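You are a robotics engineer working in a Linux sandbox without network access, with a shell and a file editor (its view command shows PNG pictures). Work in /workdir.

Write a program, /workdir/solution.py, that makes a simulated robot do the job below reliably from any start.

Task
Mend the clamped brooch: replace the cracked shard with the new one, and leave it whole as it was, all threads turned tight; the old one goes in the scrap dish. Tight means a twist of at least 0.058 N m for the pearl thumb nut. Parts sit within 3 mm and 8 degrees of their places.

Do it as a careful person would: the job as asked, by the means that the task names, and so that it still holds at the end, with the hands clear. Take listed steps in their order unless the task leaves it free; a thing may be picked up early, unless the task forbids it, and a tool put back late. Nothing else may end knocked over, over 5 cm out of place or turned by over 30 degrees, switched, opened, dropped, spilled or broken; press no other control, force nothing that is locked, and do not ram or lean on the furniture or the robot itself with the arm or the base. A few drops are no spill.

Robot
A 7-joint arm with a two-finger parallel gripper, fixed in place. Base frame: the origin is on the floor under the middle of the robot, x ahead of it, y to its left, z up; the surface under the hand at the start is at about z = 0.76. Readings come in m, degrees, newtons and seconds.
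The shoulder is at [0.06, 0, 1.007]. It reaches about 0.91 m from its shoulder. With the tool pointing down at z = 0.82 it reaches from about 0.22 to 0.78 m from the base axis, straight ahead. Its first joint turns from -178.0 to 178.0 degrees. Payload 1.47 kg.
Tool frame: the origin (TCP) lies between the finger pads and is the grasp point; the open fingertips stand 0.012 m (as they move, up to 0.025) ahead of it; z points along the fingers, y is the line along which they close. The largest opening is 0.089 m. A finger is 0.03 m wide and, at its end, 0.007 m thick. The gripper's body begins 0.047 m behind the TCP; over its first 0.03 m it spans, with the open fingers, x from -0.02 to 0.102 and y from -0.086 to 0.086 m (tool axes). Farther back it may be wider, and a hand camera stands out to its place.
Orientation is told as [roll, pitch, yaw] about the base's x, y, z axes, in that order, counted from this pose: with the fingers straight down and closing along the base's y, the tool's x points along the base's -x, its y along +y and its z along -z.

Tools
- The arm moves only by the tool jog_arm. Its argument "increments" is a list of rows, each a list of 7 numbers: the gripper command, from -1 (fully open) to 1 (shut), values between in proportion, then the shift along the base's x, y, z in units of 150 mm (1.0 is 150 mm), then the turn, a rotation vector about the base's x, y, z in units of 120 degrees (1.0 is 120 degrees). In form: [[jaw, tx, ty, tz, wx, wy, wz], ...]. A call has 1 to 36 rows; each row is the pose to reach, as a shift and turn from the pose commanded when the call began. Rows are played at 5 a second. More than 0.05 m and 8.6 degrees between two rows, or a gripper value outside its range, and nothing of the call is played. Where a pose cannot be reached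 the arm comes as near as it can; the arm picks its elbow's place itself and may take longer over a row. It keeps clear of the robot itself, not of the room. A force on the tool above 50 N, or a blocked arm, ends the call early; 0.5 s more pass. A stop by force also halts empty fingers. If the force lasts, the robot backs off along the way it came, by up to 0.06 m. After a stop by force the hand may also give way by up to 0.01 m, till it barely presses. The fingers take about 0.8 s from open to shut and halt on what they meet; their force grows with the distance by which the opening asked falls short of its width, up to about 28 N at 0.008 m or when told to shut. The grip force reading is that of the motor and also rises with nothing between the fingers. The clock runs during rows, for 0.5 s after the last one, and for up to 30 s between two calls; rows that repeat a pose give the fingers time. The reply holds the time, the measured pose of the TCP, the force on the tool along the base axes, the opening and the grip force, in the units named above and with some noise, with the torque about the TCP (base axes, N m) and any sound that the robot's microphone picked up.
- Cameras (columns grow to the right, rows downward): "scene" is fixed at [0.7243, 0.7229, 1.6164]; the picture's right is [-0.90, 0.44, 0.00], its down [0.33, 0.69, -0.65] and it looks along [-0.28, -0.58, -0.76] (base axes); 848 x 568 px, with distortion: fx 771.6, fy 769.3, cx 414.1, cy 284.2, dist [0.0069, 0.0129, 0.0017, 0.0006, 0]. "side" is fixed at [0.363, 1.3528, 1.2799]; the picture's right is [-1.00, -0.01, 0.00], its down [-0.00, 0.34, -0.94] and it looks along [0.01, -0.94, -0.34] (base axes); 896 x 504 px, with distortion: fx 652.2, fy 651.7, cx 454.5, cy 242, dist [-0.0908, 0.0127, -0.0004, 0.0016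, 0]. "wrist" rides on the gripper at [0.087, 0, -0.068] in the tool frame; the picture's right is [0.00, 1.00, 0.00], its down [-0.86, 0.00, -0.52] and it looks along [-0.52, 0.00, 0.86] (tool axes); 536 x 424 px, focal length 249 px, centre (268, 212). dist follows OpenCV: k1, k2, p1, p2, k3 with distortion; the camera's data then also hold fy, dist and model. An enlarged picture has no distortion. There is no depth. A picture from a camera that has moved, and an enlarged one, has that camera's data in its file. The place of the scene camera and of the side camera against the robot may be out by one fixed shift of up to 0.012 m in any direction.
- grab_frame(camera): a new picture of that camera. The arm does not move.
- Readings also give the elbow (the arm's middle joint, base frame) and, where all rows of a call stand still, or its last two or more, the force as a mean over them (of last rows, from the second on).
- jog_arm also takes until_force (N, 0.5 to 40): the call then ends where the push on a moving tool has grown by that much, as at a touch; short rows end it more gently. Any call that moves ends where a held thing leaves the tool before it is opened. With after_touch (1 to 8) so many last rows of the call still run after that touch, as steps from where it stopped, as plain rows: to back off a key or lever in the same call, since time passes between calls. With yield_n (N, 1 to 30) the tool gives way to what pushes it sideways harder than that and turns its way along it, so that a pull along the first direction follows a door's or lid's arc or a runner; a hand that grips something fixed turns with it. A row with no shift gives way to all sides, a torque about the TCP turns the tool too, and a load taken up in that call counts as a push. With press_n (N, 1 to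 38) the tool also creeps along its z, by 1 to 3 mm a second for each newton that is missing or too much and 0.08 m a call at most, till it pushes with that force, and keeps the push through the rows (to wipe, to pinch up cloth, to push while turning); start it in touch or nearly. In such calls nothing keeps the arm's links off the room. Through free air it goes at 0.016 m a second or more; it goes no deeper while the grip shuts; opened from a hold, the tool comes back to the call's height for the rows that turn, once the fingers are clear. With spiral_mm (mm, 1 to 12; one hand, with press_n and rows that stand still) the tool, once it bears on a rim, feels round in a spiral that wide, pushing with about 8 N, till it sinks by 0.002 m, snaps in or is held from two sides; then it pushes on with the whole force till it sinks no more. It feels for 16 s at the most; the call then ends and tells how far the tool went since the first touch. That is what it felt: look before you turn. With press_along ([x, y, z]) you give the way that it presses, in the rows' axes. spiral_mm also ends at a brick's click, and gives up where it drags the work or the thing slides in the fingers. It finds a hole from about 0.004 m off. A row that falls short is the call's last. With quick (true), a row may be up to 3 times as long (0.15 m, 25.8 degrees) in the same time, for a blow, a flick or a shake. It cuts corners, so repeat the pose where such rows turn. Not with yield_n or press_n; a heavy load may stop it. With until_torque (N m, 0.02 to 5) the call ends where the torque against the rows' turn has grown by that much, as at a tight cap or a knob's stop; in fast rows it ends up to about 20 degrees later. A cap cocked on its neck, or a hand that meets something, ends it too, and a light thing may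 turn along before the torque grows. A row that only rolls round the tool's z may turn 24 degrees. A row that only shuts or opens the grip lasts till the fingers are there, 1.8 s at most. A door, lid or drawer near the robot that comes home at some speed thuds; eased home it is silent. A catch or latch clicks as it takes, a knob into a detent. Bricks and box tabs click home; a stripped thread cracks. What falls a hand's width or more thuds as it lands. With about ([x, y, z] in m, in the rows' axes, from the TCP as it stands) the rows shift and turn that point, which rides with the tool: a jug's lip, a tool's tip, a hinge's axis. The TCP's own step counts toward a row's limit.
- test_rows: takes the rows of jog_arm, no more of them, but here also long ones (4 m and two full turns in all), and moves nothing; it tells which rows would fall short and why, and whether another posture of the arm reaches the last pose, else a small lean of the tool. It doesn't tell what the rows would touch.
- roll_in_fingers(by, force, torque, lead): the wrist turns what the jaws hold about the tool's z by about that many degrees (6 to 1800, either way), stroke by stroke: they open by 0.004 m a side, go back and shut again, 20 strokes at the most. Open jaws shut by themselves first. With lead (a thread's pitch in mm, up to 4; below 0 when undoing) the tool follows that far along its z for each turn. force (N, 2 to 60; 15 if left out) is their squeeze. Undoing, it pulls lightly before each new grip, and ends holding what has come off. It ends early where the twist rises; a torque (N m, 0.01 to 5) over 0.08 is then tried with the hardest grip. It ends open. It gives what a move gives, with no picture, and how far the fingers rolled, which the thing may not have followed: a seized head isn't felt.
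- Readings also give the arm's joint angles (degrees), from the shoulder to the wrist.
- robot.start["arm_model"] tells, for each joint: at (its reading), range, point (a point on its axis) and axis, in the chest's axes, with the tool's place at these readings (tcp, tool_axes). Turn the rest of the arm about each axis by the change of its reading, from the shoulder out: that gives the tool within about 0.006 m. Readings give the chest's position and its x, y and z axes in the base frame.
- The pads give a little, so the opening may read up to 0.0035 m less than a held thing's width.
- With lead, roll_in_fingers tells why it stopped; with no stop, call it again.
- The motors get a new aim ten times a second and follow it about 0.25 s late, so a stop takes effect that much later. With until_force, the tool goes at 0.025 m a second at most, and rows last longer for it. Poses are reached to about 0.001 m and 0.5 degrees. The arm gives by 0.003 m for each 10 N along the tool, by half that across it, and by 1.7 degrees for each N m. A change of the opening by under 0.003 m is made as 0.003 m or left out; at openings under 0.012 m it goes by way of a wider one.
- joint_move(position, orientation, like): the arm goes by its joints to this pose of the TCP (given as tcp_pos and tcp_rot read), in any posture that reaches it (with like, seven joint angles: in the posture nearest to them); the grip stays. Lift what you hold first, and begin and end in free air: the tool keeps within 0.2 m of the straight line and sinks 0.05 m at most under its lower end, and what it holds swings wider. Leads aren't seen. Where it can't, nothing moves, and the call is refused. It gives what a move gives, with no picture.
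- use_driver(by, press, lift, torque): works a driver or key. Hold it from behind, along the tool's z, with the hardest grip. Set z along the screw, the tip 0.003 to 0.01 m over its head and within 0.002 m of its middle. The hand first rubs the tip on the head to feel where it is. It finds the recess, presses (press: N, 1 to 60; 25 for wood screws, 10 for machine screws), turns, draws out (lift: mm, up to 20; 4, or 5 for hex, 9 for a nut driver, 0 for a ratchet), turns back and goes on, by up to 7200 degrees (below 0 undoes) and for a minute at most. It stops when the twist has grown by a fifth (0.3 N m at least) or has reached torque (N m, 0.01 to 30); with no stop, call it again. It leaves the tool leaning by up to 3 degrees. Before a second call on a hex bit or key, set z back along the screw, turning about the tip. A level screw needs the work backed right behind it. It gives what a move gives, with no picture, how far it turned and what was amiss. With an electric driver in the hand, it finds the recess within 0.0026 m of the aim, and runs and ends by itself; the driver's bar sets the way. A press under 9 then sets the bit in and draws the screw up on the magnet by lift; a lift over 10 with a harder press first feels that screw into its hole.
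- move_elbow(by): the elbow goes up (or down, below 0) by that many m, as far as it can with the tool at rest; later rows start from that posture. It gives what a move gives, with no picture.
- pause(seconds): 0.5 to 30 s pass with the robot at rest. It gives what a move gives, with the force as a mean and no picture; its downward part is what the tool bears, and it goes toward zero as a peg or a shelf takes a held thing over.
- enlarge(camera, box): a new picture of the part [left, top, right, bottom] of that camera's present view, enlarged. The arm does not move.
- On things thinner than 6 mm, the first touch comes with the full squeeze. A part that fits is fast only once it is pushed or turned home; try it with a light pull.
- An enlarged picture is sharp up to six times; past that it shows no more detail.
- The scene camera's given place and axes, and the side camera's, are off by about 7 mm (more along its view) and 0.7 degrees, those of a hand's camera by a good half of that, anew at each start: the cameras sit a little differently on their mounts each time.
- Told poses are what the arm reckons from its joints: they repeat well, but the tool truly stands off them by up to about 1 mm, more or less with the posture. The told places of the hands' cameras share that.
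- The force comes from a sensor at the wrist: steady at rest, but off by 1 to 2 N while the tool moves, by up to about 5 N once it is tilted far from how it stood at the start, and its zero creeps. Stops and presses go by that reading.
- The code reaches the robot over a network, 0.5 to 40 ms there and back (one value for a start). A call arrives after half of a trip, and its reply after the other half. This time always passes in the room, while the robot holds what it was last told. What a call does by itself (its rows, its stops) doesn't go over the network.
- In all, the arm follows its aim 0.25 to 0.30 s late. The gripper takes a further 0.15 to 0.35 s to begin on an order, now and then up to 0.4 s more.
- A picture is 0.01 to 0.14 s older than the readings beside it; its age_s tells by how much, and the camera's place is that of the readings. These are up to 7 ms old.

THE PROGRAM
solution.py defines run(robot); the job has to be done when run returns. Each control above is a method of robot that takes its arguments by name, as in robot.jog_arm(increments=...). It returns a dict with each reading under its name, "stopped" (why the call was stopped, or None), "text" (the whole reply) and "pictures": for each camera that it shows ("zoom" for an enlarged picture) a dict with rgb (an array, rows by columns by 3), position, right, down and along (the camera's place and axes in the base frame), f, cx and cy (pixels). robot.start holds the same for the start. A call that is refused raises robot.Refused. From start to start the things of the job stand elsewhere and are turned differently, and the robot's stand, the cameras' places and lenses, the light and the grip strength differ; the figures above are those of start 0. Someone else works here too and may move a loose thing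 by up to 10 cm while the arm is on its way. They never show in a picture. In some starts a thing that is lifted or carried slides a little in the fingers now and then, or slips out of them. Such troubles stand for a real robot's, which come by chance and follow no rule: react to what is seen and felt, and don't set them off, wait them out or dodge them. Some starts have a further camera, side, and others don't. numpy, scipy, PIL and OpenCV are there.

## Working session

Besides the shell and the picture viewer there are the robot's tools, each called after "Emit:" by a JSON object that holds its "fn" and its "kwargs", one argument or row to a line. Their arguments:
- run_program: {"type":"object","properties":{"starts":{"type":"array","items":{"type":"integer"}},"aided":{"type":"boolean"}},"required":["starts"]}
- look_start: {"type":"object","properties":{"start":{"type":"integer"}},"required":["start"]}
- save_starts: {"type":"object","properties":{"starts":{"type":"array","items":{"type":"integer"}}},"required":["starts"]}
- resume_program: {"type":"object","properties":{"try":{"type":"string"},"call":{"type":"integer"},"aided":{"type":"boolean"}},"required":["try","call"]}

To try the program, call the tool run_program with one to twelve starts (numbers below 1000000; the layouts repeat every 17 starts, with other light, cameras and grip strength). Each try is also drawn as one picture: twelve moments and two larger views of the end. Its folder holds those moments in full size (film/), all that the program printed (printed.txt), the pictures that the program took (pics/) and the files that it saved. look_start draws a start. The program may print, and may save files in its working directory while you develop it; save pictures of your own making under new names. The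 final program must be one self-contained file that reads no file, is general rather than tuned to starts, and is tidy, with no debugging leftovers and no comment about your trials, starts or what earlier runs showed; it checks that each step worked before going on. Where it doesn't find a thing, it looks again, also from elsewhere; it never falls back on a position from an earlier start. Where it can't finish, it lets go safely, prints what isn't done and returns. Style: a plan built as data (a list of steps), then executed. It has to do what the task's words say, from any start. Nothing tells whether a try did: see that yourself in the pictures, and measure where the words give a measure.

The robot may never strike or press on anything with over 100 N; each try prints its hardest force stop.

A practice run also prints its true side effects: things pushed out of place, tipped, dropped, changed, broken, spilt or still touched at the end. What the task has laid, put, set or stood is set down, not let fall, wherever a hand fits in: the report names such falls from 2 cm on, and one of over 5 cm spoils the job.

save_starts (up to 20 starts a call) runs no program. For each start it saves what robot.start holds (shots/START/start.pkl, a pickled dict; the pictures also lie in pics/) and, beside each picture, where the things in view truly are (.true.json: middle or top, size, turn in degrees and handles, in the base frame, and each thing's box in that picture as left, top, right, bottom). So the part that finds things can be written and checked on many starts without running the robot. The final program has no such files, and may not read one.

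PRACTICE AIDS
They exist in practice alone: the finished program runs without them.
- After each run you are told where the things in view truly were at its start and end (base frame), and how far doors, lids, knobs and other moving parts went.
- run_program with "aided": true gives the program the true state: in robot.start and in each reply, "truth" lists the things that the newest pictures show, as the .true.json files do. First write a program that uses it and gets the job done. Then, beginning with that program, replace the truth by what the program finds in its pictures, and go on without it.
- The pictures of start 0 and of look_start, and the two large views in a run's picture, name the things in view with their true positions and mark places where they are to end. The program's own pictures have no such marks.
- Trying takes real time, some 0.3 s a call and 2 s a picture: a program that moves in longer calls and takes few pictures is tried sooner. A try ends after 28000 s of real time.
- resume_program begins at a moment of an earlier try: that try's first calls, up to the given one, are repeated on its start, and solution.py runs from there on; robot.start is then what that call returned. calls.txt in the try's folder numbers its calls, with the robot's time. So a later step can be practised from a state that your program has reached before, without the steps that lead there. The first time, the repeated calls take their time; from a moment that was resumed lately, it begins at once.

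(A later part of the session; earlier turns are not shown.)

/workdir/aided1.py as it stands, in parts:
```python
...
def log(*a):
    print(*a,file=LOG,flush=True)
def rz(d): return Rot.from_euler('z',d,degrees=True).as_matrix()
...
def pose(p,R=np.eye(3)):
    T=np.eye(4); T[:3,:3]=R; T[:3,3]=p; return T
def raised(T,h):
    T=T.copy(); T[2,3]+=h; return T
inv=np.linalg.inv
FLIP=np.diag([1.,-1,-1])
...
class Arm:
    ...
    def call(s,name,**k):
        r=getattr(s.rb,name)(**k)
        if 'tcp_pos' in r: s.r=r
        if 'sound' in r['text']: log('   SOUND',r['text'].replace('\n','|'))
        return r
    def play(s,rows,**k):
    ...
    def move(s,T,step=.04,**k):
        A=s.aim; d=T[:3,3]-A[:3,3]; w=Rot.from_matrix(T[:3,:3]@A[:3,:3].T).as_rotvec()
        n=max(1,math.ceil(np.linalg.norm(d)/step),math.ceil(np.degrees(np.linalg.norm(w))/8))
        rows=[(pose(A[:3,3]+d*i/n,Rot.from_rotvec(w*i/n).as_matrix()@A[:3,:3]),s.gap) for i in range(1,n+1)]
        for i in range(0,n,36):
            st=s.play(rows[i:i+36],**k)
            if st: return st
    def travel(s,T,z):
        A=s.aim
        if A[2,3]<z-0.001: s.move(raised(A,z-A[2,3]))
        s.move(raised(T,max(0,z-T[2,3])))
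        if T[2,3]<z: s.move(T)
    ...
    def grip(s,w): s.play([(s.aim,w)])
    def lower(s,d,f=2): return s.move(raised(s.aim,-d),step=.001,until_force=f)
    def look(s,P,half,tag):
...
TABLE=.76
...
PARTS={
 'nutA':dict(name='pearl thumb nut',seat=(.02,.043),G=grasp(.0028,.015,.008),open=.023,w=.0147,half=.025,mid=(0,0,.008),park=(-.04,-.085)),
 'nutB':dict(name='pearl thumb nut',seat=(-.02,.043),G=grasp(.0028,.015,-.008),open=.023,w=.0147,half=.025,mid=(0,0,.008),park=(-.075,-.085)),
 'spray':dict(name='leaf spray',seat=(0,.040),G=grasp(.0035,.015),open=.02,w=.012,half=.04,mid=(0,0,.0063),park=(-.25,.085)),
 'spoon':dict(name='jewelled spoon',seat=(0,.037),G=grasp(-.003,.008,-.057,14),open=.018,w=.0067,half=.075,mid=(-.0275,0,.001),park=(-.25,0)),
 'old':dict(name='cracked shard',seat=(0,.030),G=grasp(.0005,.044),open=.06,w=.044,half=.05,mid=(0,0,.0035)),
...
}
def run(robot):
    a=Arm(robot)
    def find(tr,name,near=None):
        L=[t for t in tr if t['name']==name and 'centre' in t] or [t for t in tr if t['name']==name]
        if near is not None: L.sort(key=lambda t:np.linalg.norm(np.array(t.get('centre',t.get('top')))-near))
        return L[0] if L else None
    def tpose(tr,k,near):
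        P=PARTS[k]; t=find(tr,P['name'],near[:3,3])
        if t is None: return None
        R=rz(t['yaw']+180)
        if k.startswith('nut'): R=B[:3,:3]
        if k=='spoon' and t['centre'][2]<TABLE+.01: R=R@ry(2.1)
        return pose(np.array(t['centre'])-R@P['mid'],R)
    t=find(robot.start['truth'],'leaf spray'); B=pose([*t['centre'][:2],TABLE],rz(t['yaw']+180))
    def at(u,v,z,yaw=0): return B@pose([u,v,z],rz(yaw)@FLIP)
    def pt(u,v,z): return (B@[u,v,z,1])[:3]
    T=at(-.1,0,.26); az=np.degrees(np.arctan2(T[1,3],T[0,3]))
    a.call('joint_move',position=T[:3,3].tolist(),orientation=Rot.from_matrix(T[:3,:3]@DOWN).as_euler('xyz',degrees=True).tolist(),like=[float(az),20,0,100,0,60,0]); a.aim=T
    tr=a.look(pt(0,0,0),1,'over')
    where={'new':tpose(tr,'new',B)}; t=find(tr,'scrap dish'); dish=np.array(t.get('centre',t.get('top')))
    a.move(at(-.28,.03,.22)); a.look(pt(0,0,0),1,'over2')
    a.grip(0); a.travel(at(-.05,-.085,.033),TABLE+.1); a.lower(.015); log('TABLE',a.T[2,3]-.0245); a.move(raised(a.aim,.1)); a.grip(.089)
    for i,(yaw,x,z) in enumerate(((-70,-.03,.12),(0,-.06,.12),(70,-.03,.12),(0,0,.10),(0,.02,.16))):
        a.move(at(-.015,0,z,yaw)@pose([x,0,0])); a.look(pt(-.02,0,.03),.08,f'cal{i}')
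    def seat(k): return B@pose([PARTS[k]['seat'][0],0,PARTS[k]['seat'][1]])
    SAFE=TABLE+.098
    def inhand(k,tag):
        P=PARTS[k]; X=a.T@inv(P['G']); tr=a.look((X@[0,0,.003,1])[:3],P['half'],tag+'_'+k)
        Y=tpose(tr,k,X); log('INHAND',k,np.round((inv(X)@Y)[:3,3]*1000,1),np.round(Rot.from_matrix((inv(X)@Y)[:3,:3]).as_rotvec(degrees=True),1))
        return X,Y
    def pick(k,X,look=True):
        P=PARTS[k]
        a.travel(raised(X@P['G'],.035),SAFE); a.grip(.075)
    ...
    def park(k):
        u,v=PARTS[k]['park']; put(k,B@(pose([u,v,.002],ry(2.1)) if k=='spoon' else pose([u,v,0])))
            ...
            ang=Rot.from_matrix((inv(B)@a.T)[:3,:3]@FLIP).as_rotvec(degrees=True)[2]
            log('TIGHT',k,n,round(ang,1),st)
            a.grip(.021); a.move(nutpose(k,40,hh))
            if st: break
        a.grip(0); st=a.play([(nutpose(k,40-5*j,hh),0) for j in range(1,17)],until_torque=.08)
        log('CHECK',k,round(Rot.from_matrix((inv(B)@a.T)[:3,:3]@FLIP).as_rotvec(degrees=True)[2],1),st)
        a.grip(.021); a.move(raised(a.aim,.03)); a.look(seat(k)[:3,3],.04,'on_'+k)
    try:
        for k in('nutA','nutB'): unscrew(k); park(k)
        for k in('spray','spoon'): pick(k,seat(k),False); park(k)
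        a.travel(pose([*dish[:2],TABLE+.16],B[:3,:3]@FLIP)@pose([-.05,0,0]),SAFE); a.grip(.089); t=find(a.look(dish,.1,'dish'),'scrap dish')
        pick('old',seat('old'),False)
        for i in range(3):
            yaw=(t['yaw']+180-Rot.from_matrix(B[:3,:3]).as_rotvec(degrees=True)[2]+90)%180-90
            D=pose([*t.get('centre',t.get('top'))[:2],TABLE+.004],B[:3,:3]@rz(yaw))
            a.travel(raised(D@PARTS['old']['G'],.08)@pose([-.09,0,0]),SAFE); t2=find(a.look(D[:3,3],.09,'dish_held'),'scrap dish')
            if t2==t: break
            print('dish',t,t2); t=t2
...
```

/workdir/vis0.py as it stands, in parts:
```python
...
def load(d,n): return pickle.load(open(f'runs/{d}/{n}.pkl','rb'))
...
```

```bash
cd /workdir
for s in 0 11 13; do echo == $s; grep -v -e '^   jog' -e '^LOOK' -e '^pull' runs/020_start$s/log.txt | cut -c1-110 | grep -v 'TIGHT.*None'; done
```

```text
== 0
TABLE 0.76
over nut None
FEEL nutA -40 [ 0.16  0.07 -0.2 ] [1.2, -0.7, 0.4]
FEEL nutA 40 [ 0.5  -0.18 -0.1 ] [-0.7, -0.6, 0.3]
INHAND nutA [ 0.2  0.1 -1.4] [  0.1  -0.1 -40.2]
INHAND nutA [ 0.1 -0.4 -1.3] [-0.1 -0.  -0.3]
PUT nutA 0.001099999999999983 stopped in row 11: the force on the tool changed by as much as was asked; the co
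over nut None
FEEL nutB -40 [0.11 0.09 0.4 ] [-0.3, 0.5, 0.0]
FEEL nutB 40 [ 0.38 -0.26  0.1 ] [-0.6, 0.0, 0.2]
INHAND nutB [ 0.3 -0.7 -0.3] [ -0.1  -0.1 -39.9]
INHAND nutB [ 0.3 -0.5 -0.2] [-0.2 -0.1 -0.2]
PUT nutB 0.000699999999999916 stopped in row 12: the force on the tool changed by as much as was asked; the co
GRIP spray 0.012 27.6 [-0.2, 0.2, 0.3]
INHAND spray [ 0.1  0.  -0.2] [-0.  -0.1  0.1]
INHAND spray [-0.2  0.  -0.1] [ 0.1 -0.1  0.1]
INHAND spray [-0.  -0.5 -0.2] [-0.  -0.1  0.1]
PUT spray 0.00019999999999997103 stopped in row 11: the force on the tool changed by as much as was asked; the
GRIP spoon 0.0067 27.9 [-0.3, -0.1, 0.2]
INHAND spoon [-0.3 -0.3  0.1] [ 0.1  0.1 -0.2]
INHAND spoon [ 0.  -0.1  0.1] [ 0.1  0.1 -0.2]
INHAND spoon [-0.1 -0.4  1.2] [ 0.  -2.2 -0. ]
PUT spoon -0.000144344521941904 stopped in row 11: the force on the tool changed by as much as was asked; the 
GRIP old 0.0441 27.7 [0.0, -0.1, -0.2]
INHAND old [-0.3  0.   0.5] [ 0.1 -0.1  0.1]
INHAND old [-0.3 -0.3  0.2] [ 0.1 -0.1  0.1]
INHAND old [-0.1 -0.3 -0. ] [ 0.2 -0.1 -0.1]
PUT old 0.004106666666666696 stopped in row 7: the force on the tool changed by as much as was asked; the comm
GRIP new 0.0441 28.1 [-0.3, 0.3, 0.4]
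INHAND new [0.  0.  0.9] [-0.  -0.1 -0. ]
INHAND new [-0.2 -0.2  0.8] [-0.1 -0.1 -1. ]
INHAND new [-0.1  0.2  0.4] [ 0.1  0.  -1. ]
FIT new 0 0 -0.5 [-0.4, 0.3, 0.7] [0.2 0.1]
GRIP spoon 0.0067 27.9 [-0.5, 0.0, 0.0]
INHAND spoon [0.3 0.  0.3] [ 0.  -0.2 -0. ]
INHAND spoon [0.2 0.1 1.5] [ 0.  -2.3 -0. ]
INHAND spoon [-0.1 -0.3  0.2] [ 0.2 -0.3  0. ]
FIT spoon 0 0 -0.2 [-0.4, 0.0, 0.4] [0.5 0.2]
GRIP spray 0.012 28.2 [-0.3, 0.0, 0.2]
INHAND spray [ 0.1 -0.8 -0.2] [0.  0.  0.2]
INHAND spray [ 0.  -0.2  0.8] [0.  0.  0.2]
INHAND spray [-0.2 -0.2  0.3] [-0.  -0.1  0.2]
FIT spray 0 0 2.8 [0.0, 0.3, 0.1] [0.  0.5]
FIT spray 1 0 9.1 [-0.1, 0.3, 0.2] [0.  0.4]
FIT spray -1 0 -0.6 [0.0, 0.4, 0.1] [-0.1  0.4]
GRIP nutB 0.0147 27.5 [-0.2, 0.4, 0.1]
INHAND nutB [ 0.9 -0.1 -1. ] [-0.3 -0.1 -0.2]
INHAND nutB [ 0.5 -0.5 -0.5] [-0.3 -0.1 -0.2]
INHAND nutB [ 0.7 -0.3 -1.1] [ -0.2  -0.2 -39.7]
FIT nutB 0 0 0.5 [-0.3, 0.1, 0.3] [-0.  -0.1]
TIGHT nutB 28 14.9 stopped in row 6: the torque grew by the amount asked; the commanded pose is now the measur
CHECK nutB 36.2 stopped in row 2: the torque grew by the amount asked; the commanded pose is now the measured 
GRIP nutA 0.0147 28.0 [0.0, 0.6, 0.3]
INHAND nutA [ 0.6 -0.1 -1.4] [-0.2 -0.2  0. ]
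INHAND nutA [ 0.5 -0.4 -1.3] [-0.2 -0.2  0. ]
INHAND nutA [-0.2 -0.1 -1.7] [  0.1  -0.2 -40.2]
FIT nutA 0 0 1.2 [-0.5, 0.3, 0.1] [-0.2 -0.2]
TIGHT nutA 28 13.1 stopped in row 6: the torque grew by the amount asked; the commanded pose is now the measur
CHECK nutA 39.3 stopped in row 2: the torque grew by the amount asked; the commanded pose is now the measured 
== 11
TABLE 0.7601
over nut None
FEEL nutA -40 [ 0.29 -1.14 -0.2 ] [-0.5, 2.6, 0.0]
FEEL nutA 40 [-0.23 -0.22  0.3 ] [-2.9, -1.3, 0.3]
INHAND nutA [-0.3  0.2 -1.5] [  0.1   0.  -40.1]
INHAND nutA [-0.4  0.  -2. ] [ 0.4  0.  -0.2]
PUT nutA 0.0019000000000000059 stopped in row 9: the force on the tool changed by as much as was asked; the co
over nut None
FEEL nutB -40 [ 0.2  -1.03 -0.3 ] [0.7, 2.6, 0.0]
FEEL nutB 40 [ 0.11 -0.07 -0.1 ] [-2.2, 0.4, 0.1]
INHAND nutB [-0.5  0.1 -0.5] [ -0.1  -0.  -40. ]
INHAND nutB [-0.8 -0.3 -0.3] [ 0.1 -0.1  0.1]
PUT nutB 0.000900000000000005 stopped in row 12: the force on the tool changed by as much as was asked; the co
GRIP spray 0.012 27.8 [0.0, 0.3, 0.3]
INHAND spray [-0.4 -0.2  0. ] [0.  0.  0.1]
INHAND spray [-0.1 -0.4  0.2] [0.  0.  0.1]
INHAND spray [-0.4  0.3  0.2] [-0.  -0.1  0.1]
PUT spray 9.999999999998205e-05 stopped in row 11: the force on the tool changed by as much as was asked; the 
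GRIP spoon 0.0073 28.1 [-0.5, 0.1, 0.1]
INHAND spoon [ 0.3 -0.2  0.3] [-0.2  0.  -0. ]
INHAND spoon [ 0.2 -0.2  0.2] [-0.1  0.  -0. ]
INHAND spoon [-0.3  0.1  1.5] [ 0.1 -2.1  0. ]
PUT spoon -0.000244344521941893 stopped in row 10: the force on the tool changed by as much as was asked; the 
GRIP old 0.044 27.6 [0.1, -0.2, 0.3]
INHAND old [-0.  -0.4  0.6] [ 0.  -0.1 -0.1]
INHAND old [-0.  -0.1 -0.4] [ 0.  -0.1 -0.1]
INHAND old [ 0.6 -0.7 -0. ] [-0.1  0.2 -0.1]
PUT old 0.004206666666666685 stopped in row 6: the force on the tool changed by as much as was asked; the comm
GRIP new 0.044 27.7 [-0.1, -0.2, 0.3]
INHAND new [-0.2  0.   0.9] [-0.2 -0.  -0. ]
INHAND new [-0.   0.3  0.7] [-0.2 -0.  -0. ]
INHAND new [ 0.2 -0.9  0.8] [ 0.1  0.  -0.2]
FIT new 0 0 -0.3 [-0.1, 0.0, 0.8] [-0.1 -0.2]
GRIP spoon 0.0073 27.8 [0.3, -0.8, 0.3]
INHAND spoon [-0.4  0.4  0.3] [-0.  -0.1  0.1]
INHAND spoon [-1.2  0.1  0.9] [ 0.  -2.2 -0. ]
INHAND spoon [-0.8 -0.5 -0.1] [ 0.   0.1 -0. ]
FIT spoon 0 0 11.4 [-0.3, -0.7, -0.2] [0.4 0. ]
FIT spoon 1 0 10.9 [-0.3, -0.4, -0.7] [0.  0.1]
FIT spoon -1 0 10.7 [0.6, 0.2, -1.2] [0.6 0.7]
FIT spoon 0 1 -0.4 [-0.2, -0.7, 0.0] [0.2 0.7]
GRIP spray 0.012 27.9 [0.1, -0.4, 0.1]
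INHAND spray [-0.   0.4 -0.6] [-0.1 -0.1  0.2]
INHAND spray [ 0.3 -0.3  0.4] [-0.1 -0.1  0.2]
INHAND spray [ 0.4 -0.4 -0.1] [0.1 0.2 0.1]
FIT spray 0 0 8.9 [-0.4, 0.2, 0.2] [0.2 0.3]
FIT spray 1 0 9.4 [-0.3, -0.1, 0.4] [ 0.6 -0. ]
FIT spray -1 0 8.3 [-0.4, 0.1, -0.3] [0.1 0.5]
FIT spray 0 1 -0.2 [0.1, -0.1, 0.6] [0.4 0.2]
GRIP nutB 0.0147 28.0 [0.0, 0.0, -0.1]
INHAND nutB [-0.   0.1 -1.1] [ 0.1 -0.   0.1]
INHAND nutB [-0.7 -0.5 -0.8] [0.1 0.1 0. ]
INHAND nutB [-0.2  0.7 -0.5] [  0.1   0.  -39.7]
FIT nutB 0 0 0.6 [-1.6, 1.8, -0.2] [0.  0.9]
TIGHT nutB 28 8.4 stopped in row 7: the torque grew by the amount asked; the commanded pose is now the measure
CHECK nutB 39.0 stopped in row 2: the torque grew by the amount asked; the commanded pose is now the measured 
GRIP nutA 0.0145 27.7 [0.0, 0.2, -0.2]
INHAND nutA [-0.6 -0.4  0.4] [-0.  -0.1  0.2]
INHAND nutA [-0.9  0.5  0.7] [-0.  -0.1  0.2]
INHAND nutA [-0.9  0.6  0.2] [  0.    0.  -39.8]
FIT nutA 0 0 -0.8 [-1.1, 0.5, 0.4] [-0.1  1.1]
TIGHT nutA 28 -10.6 stopped in row 11: the torque grew by the amount asked; the commanded pose is now the meas
CHECK nutA 39.8 stopped in row 2: the torque grew by the amount asked; the commanded pose is now the measured 
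== 13
TABLE 0.7602
over nut None
FEEL nutA -40 [0.37 0.02 0.2 ] [0.6, -0.9, -0.1]
FEEL nutA 40 [0.54 0.25 0.6 ] [0.6, 0.3, -0.3]
INHAND nutA [-0.6  0.4 -0.1] [ -0.1  -0.1 -39.8]
INHAND nutA [-1.  -0.2  0.1] [ 0.2 -0.1 -0.1]
PUT nutA 0.000399999999999949 stopped in row 11: the force on the tool changed by as much as was asked; the co
over nut None
FEEL nutB -40 [0.04 0.16 1.  ] [0.5, -1.2, 0.0]
FEEL nutB 40 [0.5  0.23 0.7 ] [1.4, 1.1, -0.6]
INHAND nutB [-0.7  0.4  0.6] [  0.2  -0.  -39.9]
INHAND nutB [-0.3 -0.3  0.3] [ 0.3  0.  -0.1]
PUT nutB -0.0003000000000000849 stopped in row 12: the force on the tool changed by as much as was asked; the 
GRIP spray 0.0119 28.2 [0.5, 0.5, -0.3]
INHAND spray [-0.3  0.5 -0.4] [-0.   0.1 -0.1]
INHAND spray [-0.4  0.4 -0.3] [-0.   0.1 -0.1]
INHAND spray [ 0.3  0.4 -0.3] [ 0.1  0.  -0.2]
PUT spray 0.000599999999999927 stopped in row 11: the force on the tool changed by as much as was asked; the c
GRIP spoon 0.0071 27.2 [0.7, 0.0, 0.7]
INHAND spoon [0.3 0.5 0.3] [ 0.2 -0.1 -0.1]
INHAND spoon [0.1 0.5 0.2] [ 0.2 -0.1 -0.1]
INHAND spoon [-0.3  0.6  0.5] [-0.2 -2.1 -0.1]
PUT spoon -0.000144344521941904 stopped in row 10: the force on the tool changed by as much as was asked; the 
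GRIP old 0.0439 28.0 [0.3, 0.4, -0.5]
INHAND old [-0.3 -0.1  0.2] [ 0.  -0.1 -0.1]
INHAND old [ 0.2  0.3 -0.5] [ 0.  -0.1 -0.1]
INHAND old [ 0.   0.1 -0.8] [ 0.1 -0.   0.2]
PUT old 0.004106666666666696 stopped in row 7: the force on the tool changed by as much as was asked; the comm
GRIP new 0.0439 27.8 [0.8, 0.1, -0.3]
INHAND new [-0.7  0.  -0.9] [ 0.  -0.1 -0. ]
INHAND new [-0.2  0.  -0.3] [ 0.  -0.1 -0. ]
INHAND new [ 0.  -0.1  0.1] [ 0.  0. -0.]
FIT new 0 0 0.1 [0.7, 0.3, 0.0] [ 0.5 -0.1]
GRIP spoon 0.0071 28.0 [0.9, 0.3, 0.3]
INHAND spoon [ 0.2 -0.   0.2] [-0.1 -0.1 -0.3]
INHAND spoon [0.7 0.9 0.9] [-0.1 -2.2 -0.3]
INHAND spoon [-0.5  0.4  0.4] [-0.2 -0.1  0.1]
FIT spoon 0 0 -0.1 [0.5, 0.5, 0.6] [0.2 0.4]
GRIP spray 0.0119 27.6 [0.6, -0.1, 0.0]
INHAND spray [ 0.7  0.5 -0.9] [-0.   0.1 -0.1]
INHAND spray [ 0.   0.6 -0.7] [ 0.1  0.1 -0.1]
INHAND spray [ 0.1  0.1 -0. ] [-0.   0.1 -0.1]
FIT spray 0 0 8.8 [0.4, 0.1, -0.5] [0.1 0.3]
FIT spray 1 0 9.3 [0.3, -0.1, -0.3] [ 0.2 -0.6]
FIT spray -1 0 0.2 [0.3, 0.4, -0.1] [0.5 0. ]
GRIP nutB 0.015 28.4 [0.3, 0.5, 0.1]
INHAND nutB [0.  0.4 0.3] [0.1 0.2 0. ]
INHAND nutB [-0.4  0.2  0.3] [0.1 0.1 0. ]
INHAND nutB [0.4 0.6 0.3] [  0.2   0.2 -39.9]
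FIT nutB 0 0 -0.5 [0.5, 0.2, 0.1] [0.4 0.1]
TIGHT nutB 28 -1.9 stopped in row 9: the torque grew by the amount asked; the commanded pose is now the measur
CHECK nutB 37.0 stopped in row 2: the torque grew by the amount asked; the commanded pose is now the measured 
GRIP nutA 0.015 28.1 [0.6, 0.1, -0.4]
INHAND nutA [ 0.1 -0.2 -0.2] [-0.2 -0.2 -0.6]
INHAND nutA [-0.3  0.4  0.5] [-0.2 -0.1 -0.6]
INHAND nutA [-0.1 -0.4 -0.5] [ -0.1   0.1 -40.4]
FIT nutA 0 0 -0.1 [1.0, 0.3, -0.3] [0.2 0.1]
TIGHT nutA 28 19.5 stopped in row 5: the torque grew by the amount asked; the commanded pose is now the measur
CHECK nutA 32.5 stopped in row 3: the torque grew by the amount asked; the commanded pose is now the measured 
```

```bash
cd /workdir && grep -n -e 'LOOK.*hover' runs/020_start0/log.txt | cut -c1-40; python3 -c "
import pickle,glob
for f in sorted(glob.glob('runs/020_start0/*hover*.pkl')): print(f,pickle.load(open(f,'rb'))['time'])"; grep enlarge runs/020_start0/calls.txt | tail -22 | tr '\n' ';'
python3 - <<'EOF'
import re,numpy as np
for s in (0,4,11,13):
    E=[];W=[]
    for l in open(f'runs/020_start{s}/log.txt'):
        m=re.match(r'   jog (\S+) (\d+) e \[(.*?)\] \[(.*?)\] F \[(.*?)\] w (\S+) (\S+) (.*)',l)
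        if m and not m[8].strip() and max(abs(float(x)) for x in m[5].split(','))<1.0:
            E.append([float(x) for x in m[3].split()]); W.append([float(x) for x in m[4].split()])
    E=np.array(E);W=np.array(W); print(s,len(E),E.mean(0).round(2),E.std(0).round(2),W.mean(0).round(2),W.std(0).round(2))
    print(np.array([e.mean(0) for e in np.array_split(E,8)]).round(2).T)
EOF
```

```text
240:LOOK 35 hover_new [('new shard', [0.
268:LOOK 40 hover_spoon [('new shard', [
297:LOOK 45 hover_spray [('new shard', [
334:LOOK 50 hover_nutB [('new shard', [0
398:LOOK 55 hover_nutA [('new shard', [0
runs/020_start0/035_hover_new.pkl 383.2
runs/020_start0/040_hover_spoon.pkl 412.3
runs/020_start0/045_hover_spray.pkl 442.8
runs/020_start0/050_hover_nutB.pkl 478.2
runs/020_start0/055_hover_nutA.pkl 618.3
206 393.6 s enlarge;211 398.2 s enlarge;217 406.1 s enlarge;219 408.5 s enlarge;223 412.3 s enlarge;230 422.7 s enlarge;235 426.9 s enlarge;241 435.0 s enlarge;243 437.4 s enlarge;247 442.8 s enlarge;260 460.9 s enlarge;264 463.7 s enlarge;271 472.4 s enlarge;273 474.9 s enlarge;277 478.2 s enlarge;312 596.9 s enlarge;316 601.5 s enlarge;325 612.1 s enlarge;327 614.5 s enlarge;331 618.3 s enlarge;363 734.1 s enlarge;366 737.3 s enlarge;0 274 [-0.09  0.05 -0.02] [0.31 0.33 0.38] [-0.01 -0.03 -0.01] [0.13 0.12 0.17]
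[[-0.   -0.1  -0.04 -0.16 -0.09 -0.06 -0.15 -0.11]
 [ 0.07 -0.09  0.03  0.07 -0.07  0.06  0.26  0.06]
 [ 0.17  0.19  0.07 -0.03 -0.1  -0.2  -0.11 -0.13]]
4 252 [0.   0.02 0.03] [0.35 0.33 0.46] [ 0.02 -0.    0.05] [0.12 0.12 0.18]
[[ 0.24  0.21 -0.01 -0.06 -0.17  0.04 -0.1  -0.12]
 [-0.04 -0.06  0.08 -0.01 -0.03  0.06  0.17  0.01]
 [ 0.36  0.3   0.09 -0.1  -0.14  0.06 -0.12 -0.2 ]]
11 289 [0.11 0.09 0.09] [0.33 0.46 0.44] [ 0.02  0.   -0.03] [0.11 0.13 0.14]
[[ 0.15 -0.01  0.06  0.23  0.27  0.1   0.04  0.03]
 [-0.09 -0.27 -0.05  0.16  0.18 -0.01  0.25  0.58]
 [ 0.3   0.34 -0.23  0.16  0.09  0.13  0.03 -0.11]]
13 262 [-0.03  0.05 -0.15] [0.35 0.37 0.48] [ 0.   -0.    0.07] [0.12 0.14 0.19]
[[-0.06 -0.11  0.18  0.1  -0.15  0.03 -0.06 -0.14]
 [ 0.29  0.04  0.09  0.15 -0.02 -0.15  0.03 -0.02]
 [-0.59 -0.51 -0.1   0.19  0.15 -0.05 -0.15 -0.11]]
```

```bash
cd /workdir && python3 - <<'EOF'
src=open('aided1.py').read()
head=src[:src.index('def run(robot)')]
open('head1.py','w').write(head)
open('solution.py','w').write(head+'''
def run(robot):
    import re
    robot.start=robot.pause(seconds=0.5)
    a=Arm(robot); a.gap=0
    B=pose([.45,.363,TABLE],rz(90)); P=PARTS['spray']; S=B@pose([0,0,.040]); h=.013
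    def st():
        t=[t for t in a.call('enlarge',camera='wrist',box=[230,200,306,260])['truth'] if 'spray' in t['name']][0]
        Y=pose(np.array(t['centre'])-[0,0,.0063],rz(t['yaw']+180)); D=inv(a.T@inv(P['G']))@Y
        return np.round(D[:3,3]*1000,1).tolist(),t['yaw'],t['tilt']
    for name in ('f10','yield','press','spiral'):
        for dx,dy,yaw in ((1,0,0),(0,1,0),(-1.5,0,0),(0,-1.5,0),(2,0,0),(0,2,0),(0,0,3)):
            T=raised(S@pose([dx/1000,dy/1000,0],rz(yaw))@P['G'],h); a.move(T); t0=a.r['time']
            if name=='f10': a.lower(h+.003,10)
            if name=='yield': a.move(raised(T,-h-.003),step=.001,until_force=10,yield_n=2)
            if name=='press':
                a.lower(h+.003,2); a.play([(a.aim,0)]*8,press_n=8,yield_n=2)
            if name=='spiral':
                a.lower(h+.003,2)
                if a.T[2,3]-T[2,3]+h>.002:
                    a.play([(a.aim,0)]*2,press_n=8,spiral_mm=3); log(a.r['text'])
            dz=a.T[2,3]-T[2,3]+h
            print(name,dx,dy,yaw,'dz',round(dz*1000,1),a.r['force'],np.round((inv(S@P['G'])@a.T)[:2,3]*1000,1),round(a.r['time']-t0,1),st())
            a.aim=a.T; a.move(raised(a.aim,h-dz),step=.002)
''')
EOF
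```

```text
(no output)
```

Emit:
{"fn": "resume_program", "kwargs": {
  "try": "020_start0",
  "call": 247,
  "aided": true
}}

```text
start 0: the program ran to its end; ended at 649 s after 126 calls; force stops 0; side effects: sb spray is still touched; picture: runs/021_start0/film.png
truly, at the start (base frame, m): new shard middle [0.352, 0.211, 0.774], turned -79.0 degrees; jewelled spoon middle [0.45, 0.335, 0.798], turned -90.0 degrees; leaf spray middle [0.45, 0.363, 0.806], turned -90.0 degrees; pearl thumb nut middle [0.45, 0.383, 0.811], turned -90.0 degrees; pearl thumb nut middle [0.45, 0.343, 0.811], turned -90.0 degrees; cracked shard middle [0.45, 0.363, 0.793], turned -90.0 degrees; scrap dish top [0.341, 0.446, 0.764], turned -87.0 degrees; wood blank middle [0.55, 0.1, 0.763], turned -87.0 degrees; shard rest middle [0.352, 0.211, 0.765], turned -83.0 degrees; wood blank middle [0.55, 0.21, 0.763], turned -94.0 degrees; sponge middle [0.65, 0.12, 0.776]
truly, at the end (base frame, m): new shard middle [0.451, 0.363, 0.793], turned -90.0 degrees; jewelled spoon middle [0.45, 0.336, 0.798], turned -90.0 degrees; leaf spray middle [0.45, 0.363, 0.82], turned -89.0 degrees; pearl thumb nut middle [0.535, 0.323, 0.768], turned 92.0 degrees; pearl thumb nut middle [0.535, 0.288, 0.768], turned -61.0 degrees; cracked shard middle [0.341, 0.446, 0.767], turned -88.0 degrees; scrap dish top [0.341, 0.446, 0.764], turned -87.0 degrees; scrap dish middle [0.341, 0.446, 0.768], turned -87.0 degrees; polishing cloth middle [0.61, 0.44, 0.761], its own corners [[0.532, 0.503, 0.761], [0.546, 0.365, 0.761], [0.684, 0.381, 0.761], [0.668, 0.518, 0.761]], 96% lying open; shard rest middle [0.352, 0.211, 0.765], turned -83.0 degrees; wood blank middle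 [0.55, 0.21, 0.763], turned -94.0 degrees; wood blank middle [0.55, 0.1, 0.763], turned -87.0 degrees; pliers middle [0.748, 0.418, 0.768], turned -85.0 degrees; sponge middle [0.65, 0.12, 0.776]; glue brush middle [0.735, 0.18, 0.765], turned -82.0 degrees; dial middle [0.85, 0.47, 0.808], turned to 0.0 degrees (shut 0.0, open 355.0)
truly, parts that move: cement box flap turns from 0 (shut) to 150 (open) degrees: -0 at the start, -0 to -0 on the way, -0 at the end; dial turns from 0 (shut) to 355 (open) degrees: 0 at the start, 0 to 0 on the way, 0 at the end
f10 1 0 0 dz -0.8 [-1.3, -1.1, 3.7] [0.4 0. ] 4.0 ([0.6, -0.0, 0.5], -90.0, 0)
f10 0 1 0 dz -0.7 [-2.0, -2.6, 7.9] [ 0.4 -0.5] 4.0 ([0.6, -0.5, 0.4], -90.0, 0)
f10 -1.5 0 0 dz -0.8 [0.0, 1.6, 0.6] [-0.8 -0.7] 3.9 ([-0.2, 0.3, 0.5], -90.0, 0)
f10 0 -1.5 0 dz 8.8 [-0.9, 0.3, 0.7] [-0.1  1.5] 3.0 ([0.1, -0.5, -0.1], -89.0, 1)
f10 2 0 0 dz 8.1 [-0.4, -0.1, -0.2] [0.7 0.6] 2.8 ([0.3, -0.4, 0.6], -90.0, 1)
f10 0 2 0 dz 8.8 [-0.5, -0.1, 0.8] [ 0.9 -2.3] 2.8 ([0.1, -0.3, 0.9], -90.0, 1)
f10 0 0 3 dz -0.7 [-1.1, -0.9, 4.1] [-0.2  0. ] 4.0 ([0.2, -0.0, 0.4], -88.0, 0)
yield 1 0 0 dz 8.1 [-0.5, 0.0, 0.0] [0.7 0.3] 2.4 ([0.3, 0.3, 0.6], -91.0, 0)
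yield 0 1 0 dz -1.1 [-1.3, -0.8, 3.9] [ 0.5 -0.3] 4.0 ([0.5, -0.3, 0.8], -91.0, 0)
yield -1.5 0 0 dz -1.1 [0.2, 1.5, 1.0] [-0.6 -0.5] 4.2 ([-0.4, 0.5, 0.8], -90.0, 0)
yield 0 -1.5 0 dz 8.6 [-0.8, 0.2, 0.4] [0.  1.3] 2.8 ([-0.0, -0.7, 1.1], -90.0, 0)
yield 2 0 0 dz 8.5 [-0.5, 0.2, 1.0] [2.5 0.6] 2.7 ([0.5, -0.4, 1.2], -90.0, 0)
yield 0 2 0 dz -1.0 [-0.8, -1.3, 5.0] [ 0.5 -0.5] 4.0 ([-0.5, -0.5, 0.7], -90.0, 0)
yield 0 0 3 dz -1.2 [0.2, 0.7, 1.0] [-0.1 -0.2] 4.3 ([0.1, -0.2, 0.9], -88.0, 0)
press 1 0 0 dz 8.5 [-0.8, -0.9, 8.3] [2.  1.2] 4.3 ([-0.1, 0.3, 1.2], -91.0, 0)
press 0 1 0 dz 7.6 [-1.7, -0.6, 7.5] [ 0.2 -1. ] 3.2 ([-0.0, -0.0, 1.1], -92.0, 2)
press -1.5 0 0 dz 7.4 [-1.2, 2.1, 8.2] [-0.2 -0.9] 3.6 ([-0.5, -0.1, 1.3], -91.0, 2)
press 0 -1.5 0 dz 8.5 [-1.8, -0.6, 8.1] [-1.3  2.1] 3.3 ([0.3, 0.1, 1.2], -90.0, 0)
press 2 0 0 dz -1.2 [-1.3, -1.7, 7.4] [ 0.6 -0.7] 3.3 ([0.5, 0.3, 0.9], -90.0, 0)
press 0 2 0 dz 8.5 [1.1, 1.2, 5.5] [-0.4 -1.8] 3.3 ([0.4, 0.3, 1.2], -90.0, 0)
press 0 0 3 dz -1.5 [-0.8, -2.6, 8.8] [-0.7  0.2] 3.2 ([0.7, 0.0, 1.2], -88.0, 0)
spiral 1 0 0 dz -1.4 [0.0, 0.8, 1.6] [-1.1  0.3] 10.8 ([-0.2, -0.6, 1.1], -90.0, 0)
spiral 0 1 0 dz -1.3 [-0.3, 0.6, 0.5] [-0.2 -0.3] 4.0 ([0.2, -0.3, 1.0], -90.0, 0)
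spiral -1.5 0 0 dz -1.3 [0.2, -0.2, 0.6] [ 0.6 -0.8] 9.3 ([0.7, 0.2, 1.0], -90.0, 0)
spiral 0 -1.5 0 dz -1.5 [-0.2, 0.3, 1.1] [-0.2 -1. ] 8.4 ([0.1, 0.3, 1.2], -90.0, 1)
spiral 2 0 0 dz -1.5 [0.3, 0.7, 0.4] [-0.2 -1.2] 8.4 ([0.2, 0.3, 1.2], -90.0, 1)
spiral 0 2 0 dz -1.5 [-0.1, 0.4, 1.0] [-1.  -1.2] 10.2 ([-0.4, 0.1, 1.2], -90.0, 1)
spiral 0 0 3 dz -1.6 [0.8, 0.8, 0.6] [-0.4 -0.5] 8.4 ([0.4, -0.3, 1.3], -89.0, 1)
```

```bash
cd /workdir && cat runs/021_start0/printed.txt; grep -v '^   jog' runs/021_start0/log.txt | grep -v -e '^joint' -e '^chest' -e '^elbow' | tail -32
```

```text
f10 1 0 0 dz -0.8 [-1.3, -1.1, 3.7] [0.4 0. ] 4.0 ([0.6, -0.0, 0.5], -90.0, 0)
f10 0 1 0 dz -0.7 [-2.0, -2.6, 7.9] [ 0.4 -0.5] 4.0 ([0.6, -0.5, 0.4], -90.0, 0)
f10 -1.5 0 0 dz -0.8 [0.0, 1.6, 0.6] [-0.8 -0.7] 3.9 ([-0.2, 0.3, 0.5], -90.0, 0)
f10 0 -1.5 0 dz 8.8 [-0.9, 0.3, 0.7] [-0.1  1.5] 3.0 ([0.1, -0.5, -0.1], -89.0, 1)
f10 2 0 0 dz 8.1 [-0.4, -0.1, -0.2] [0.7 0.6] 2.8 ([0.3, -0.4, 0.6], -90.0, 1)
f10 0 2 0 dz 8.8 [-0.5, -0.1, 0.8] [ 0.9 -2.3] 2.8 ([0.1, -0.3, 0.9], -90.0, 1)
f10 0 0 3 dz -0.7 [-1.1, -0.9, 4.1] [-0.2  0. ] 4.0 ([0.2, -0.0, 0.4], -88.0, 0)
yield 1 0 0 dz 8.1 [-0.5, 0.0, 0.0] [0.7 0.3] 2.4 ([0.3, 0.3, 0.6], -91.0, 0)
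yield 0 1 0 dz -1.1 [-1.3, -0.8, 3.9] [ 0.5 -0.3] 4.0 ([0.5, -0.3, 0.8], -91.0, 0)
yield -1.5 0 0 dz -1.1 [0.2, 1.5, 1.0] [-0.6 -0.5] 4.2 ([-0.4, 0.5, 0.8], -90.0, 0)
yield 0 -1.5 0 dz 8.6 [-0.8, 0.2, 0.4] [0.  1.3] 2.8 ([-0.0, -0.7, 1.1], -90.0, 0)
yield 2 0 0 dz 8.5 [-0.5, 0.2, 1.0] [2.5 0.6] 2.7 ([0.5, -0.4, 1.2], -90.0, 0)
yield 0 2 0 dz -1.0 [-0.8, -1.3, 5.0] [ 0.5 -0.5] 4.0 ([-0.5, -0.5, 0.7], -90.0, 0)
yield 0 0 3 dz -1.2 [0.2, 0.7, 1.0] [-0.1 -0.2] 4.3 ([0.1, -0.2, 0.9], -88.0, 0)
press 1 0 0 dz 8.5 [-0.8, -0.9, 8.3] [2.  1.2] 4.3 ([-0.1, 0.3, 1.2], -91.0, 0)
press 0 1 0 dz 7.6 [-1.7, -0.6, 7.5] [ 0.2 -1. ] 3.2 ([-0.0, -0.0, 1.1], -92.0, 2)
press -1.5 0 0 dz 7.4 [-1.2, 2.1, 8.2] [-0.2 -0.9] 3.6 ([-0.5, -0.1, 1.3], -91.0, 2)
press 0 -1.5 0 dz 8.5 [-1.8, -0.6, 8.1] [-1.3  2.1] 3.3 ([0.3, 0.1, 1.2], -90.0, 0)
press 2 0 0 dz -1.2 [-1.3, -1.7, 7.4] [ 0.6 -0.7] 3.3 ([0.5, 0.3, 0.9], -90.0, 0)
press 0 2 0 dz 8.5 [1.1, 1.2, 5.5] [-0.4 -1.8] 3.3 ([0.4, 0.3, 1.2], -90.0, 0)
press 0 0 3 dz -1.5 [-0.8, -2.6, 8.8] [-0.7  0.2] 3.2 ([0.7, 0.0, 1.2], -88.0, 0)
spiral 1 0 0 dz -1.4 [0.0, 0.8, 1.6] [-1.1  0.3] 10.8 ([-0.2, -0.6, 1.1], -90.0, 0)
spiral 0 1 0 dz -1.3 [-0.3, 0.6, 0.5] [-0.2 -0.3] 4.0 ([0.2, -0.3, 1.0], -90.0, 0)
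spiral -1.5 0 0 dz -1.3 [0.2, -0.2, 0.6] [ 0.6 -0.8] 9.3 ([0.7, 0.2, 1.0], -90.0, 0)
spiral 0 -1.5 0 dz -1.5 [-0.2, 0.3, 1.1] [-0.2 -1. ] 8.4 ([0.1, 0.3, 1.2], -90.0, 1)
spiral 2 0 0 dz -1.5 [0.3, 0.7, 0.4] [-0.2 -1.2] 8.4 ([0.2, 0.3, 1.2], -90.0, 1)
spiral 0 2 0 dz -1.5 [-0.1, 0.4, 1.0] [-1.  -1.2] 10.2 ([-0.4, 0.1, 1.2], -90.0, 1)
spiral 0 0 3 dz -1.6 [0.8, 0.8, 0.6] [-0.4 -0.5] 8.4 ([0.4, -0.3, 1.3], -89.0, 1)
the tool went since the first touch: [-0.0036, -0.0008, -0.0096]
stopped in row 2: it sank and bears again, or is held from two sides; the commanded pose is now the measured one
time: 622.6
tcp_pos: [0.4488, 0.3628, 0.8273]
tcp_rot: [1.0, -0.1, -89.6]
force: [0.3, 0.7, 0.4]
mean force: [-0.42, -0.11, 6.76]
wrist_torque: [-0.05, -0.05, -0.02]
width: 0.012
finger_force: 27.3
the tool went since the first touch: [-0.0022, -0.003, -0.0096]
stopped in row 2: it sank and bears again, or is held from two sides; the commanded pose is now the measured one
time: 635.8
tcp_pos: [0.4488, 0.362, 0.8273]
tcp_rot: [0.6, 0.9, -89.9]
force: [-0.1, 0.4, 1.0]
mean force: [0.02, -1.22, 6.79]
wrist_torque: [-0.06, -0.11, -0.02]
width: 0.012
finger_force: 27.7
the tool went since the first touch: [-0.0004, -0.0015, 0.0]
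stopped in row 2: it sank and bears again, or is held from two sides; the commanded pose is now the measured one
time: 647.2
tcp_pos: [0.4495, 0.3626, 0.8272]
tcp_rot: [0.5, -0.1, -88.4]
force: [0.8, 0.8, 0.6]
mean force: [-0.3, 0.68, 6.57]
wrist_torque: [-0.07, -0.05, -0.03]
width: 0.012
finger_force: 28.1
the tool went since the first touch: [-0.0016, 0.0001, -0.0094]
stopped in row 2: it sank and bears again, or is held from two sides; the commanded pose is now the measured one
```

```bash
cd /workdir
python3 - <<'EOF'
src=open('aided1.py').read()
i=src.index("    a.move(at(-.28,.03,.22))"); j=src.index("    def seat(k)"); k=src.index("    try:\n        for k in('nutA'")
body=src[:i]+src[j:k]+'''    PARTS['new']['park']=(-.28,.05)
    k='new'
    try:
        pick('new',where['new'])
        for u,v in ((-.3,0),(-.2,.1),(-.33,.1)):
            a.travel(at(u,v,.098),SAFE); X,Y=inhand('new','carry'); d=(inv(X)@Y)[:3,3]
            if np.linalg.norm(d)>.0018: print('slid',a.r['time'],np.round(d*1000,1))
        park('new')
        a.travel(pose([*dish[:2],TABLE+.1],B[:3,:3]@FLIP),SAFE); t=find(a.look(dish,.1,'dish'),'scrap dish')
        if t is None or np.linalg.norm(np.array(t.get('centre',t.get('top')))[:2]-dish[:2])>.002: print('dish moved',t)
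        pick('new',where['new'])
        a.travel(at(-.2,0,.098),SAFE); X,Y=inhand('new','carry'); d=(inv(X)@Y)[:3,3]
        if np.linalg.norm(d)>.0018: print('slid',a.r['time'],np.round(d*1000,1))
        park('new')
    except Slip as e:
        print('SLIP',k,a.r['time'],e); a.look(a.T[:3,3],1,'slip'); a.move(raised(a.aim,.06)); a.grip(.089); a.look(a.T[:3,3],1,'slip2'); return
'''
open('solution.py','w').write(body)
EOF
```

```text
(no output)
```

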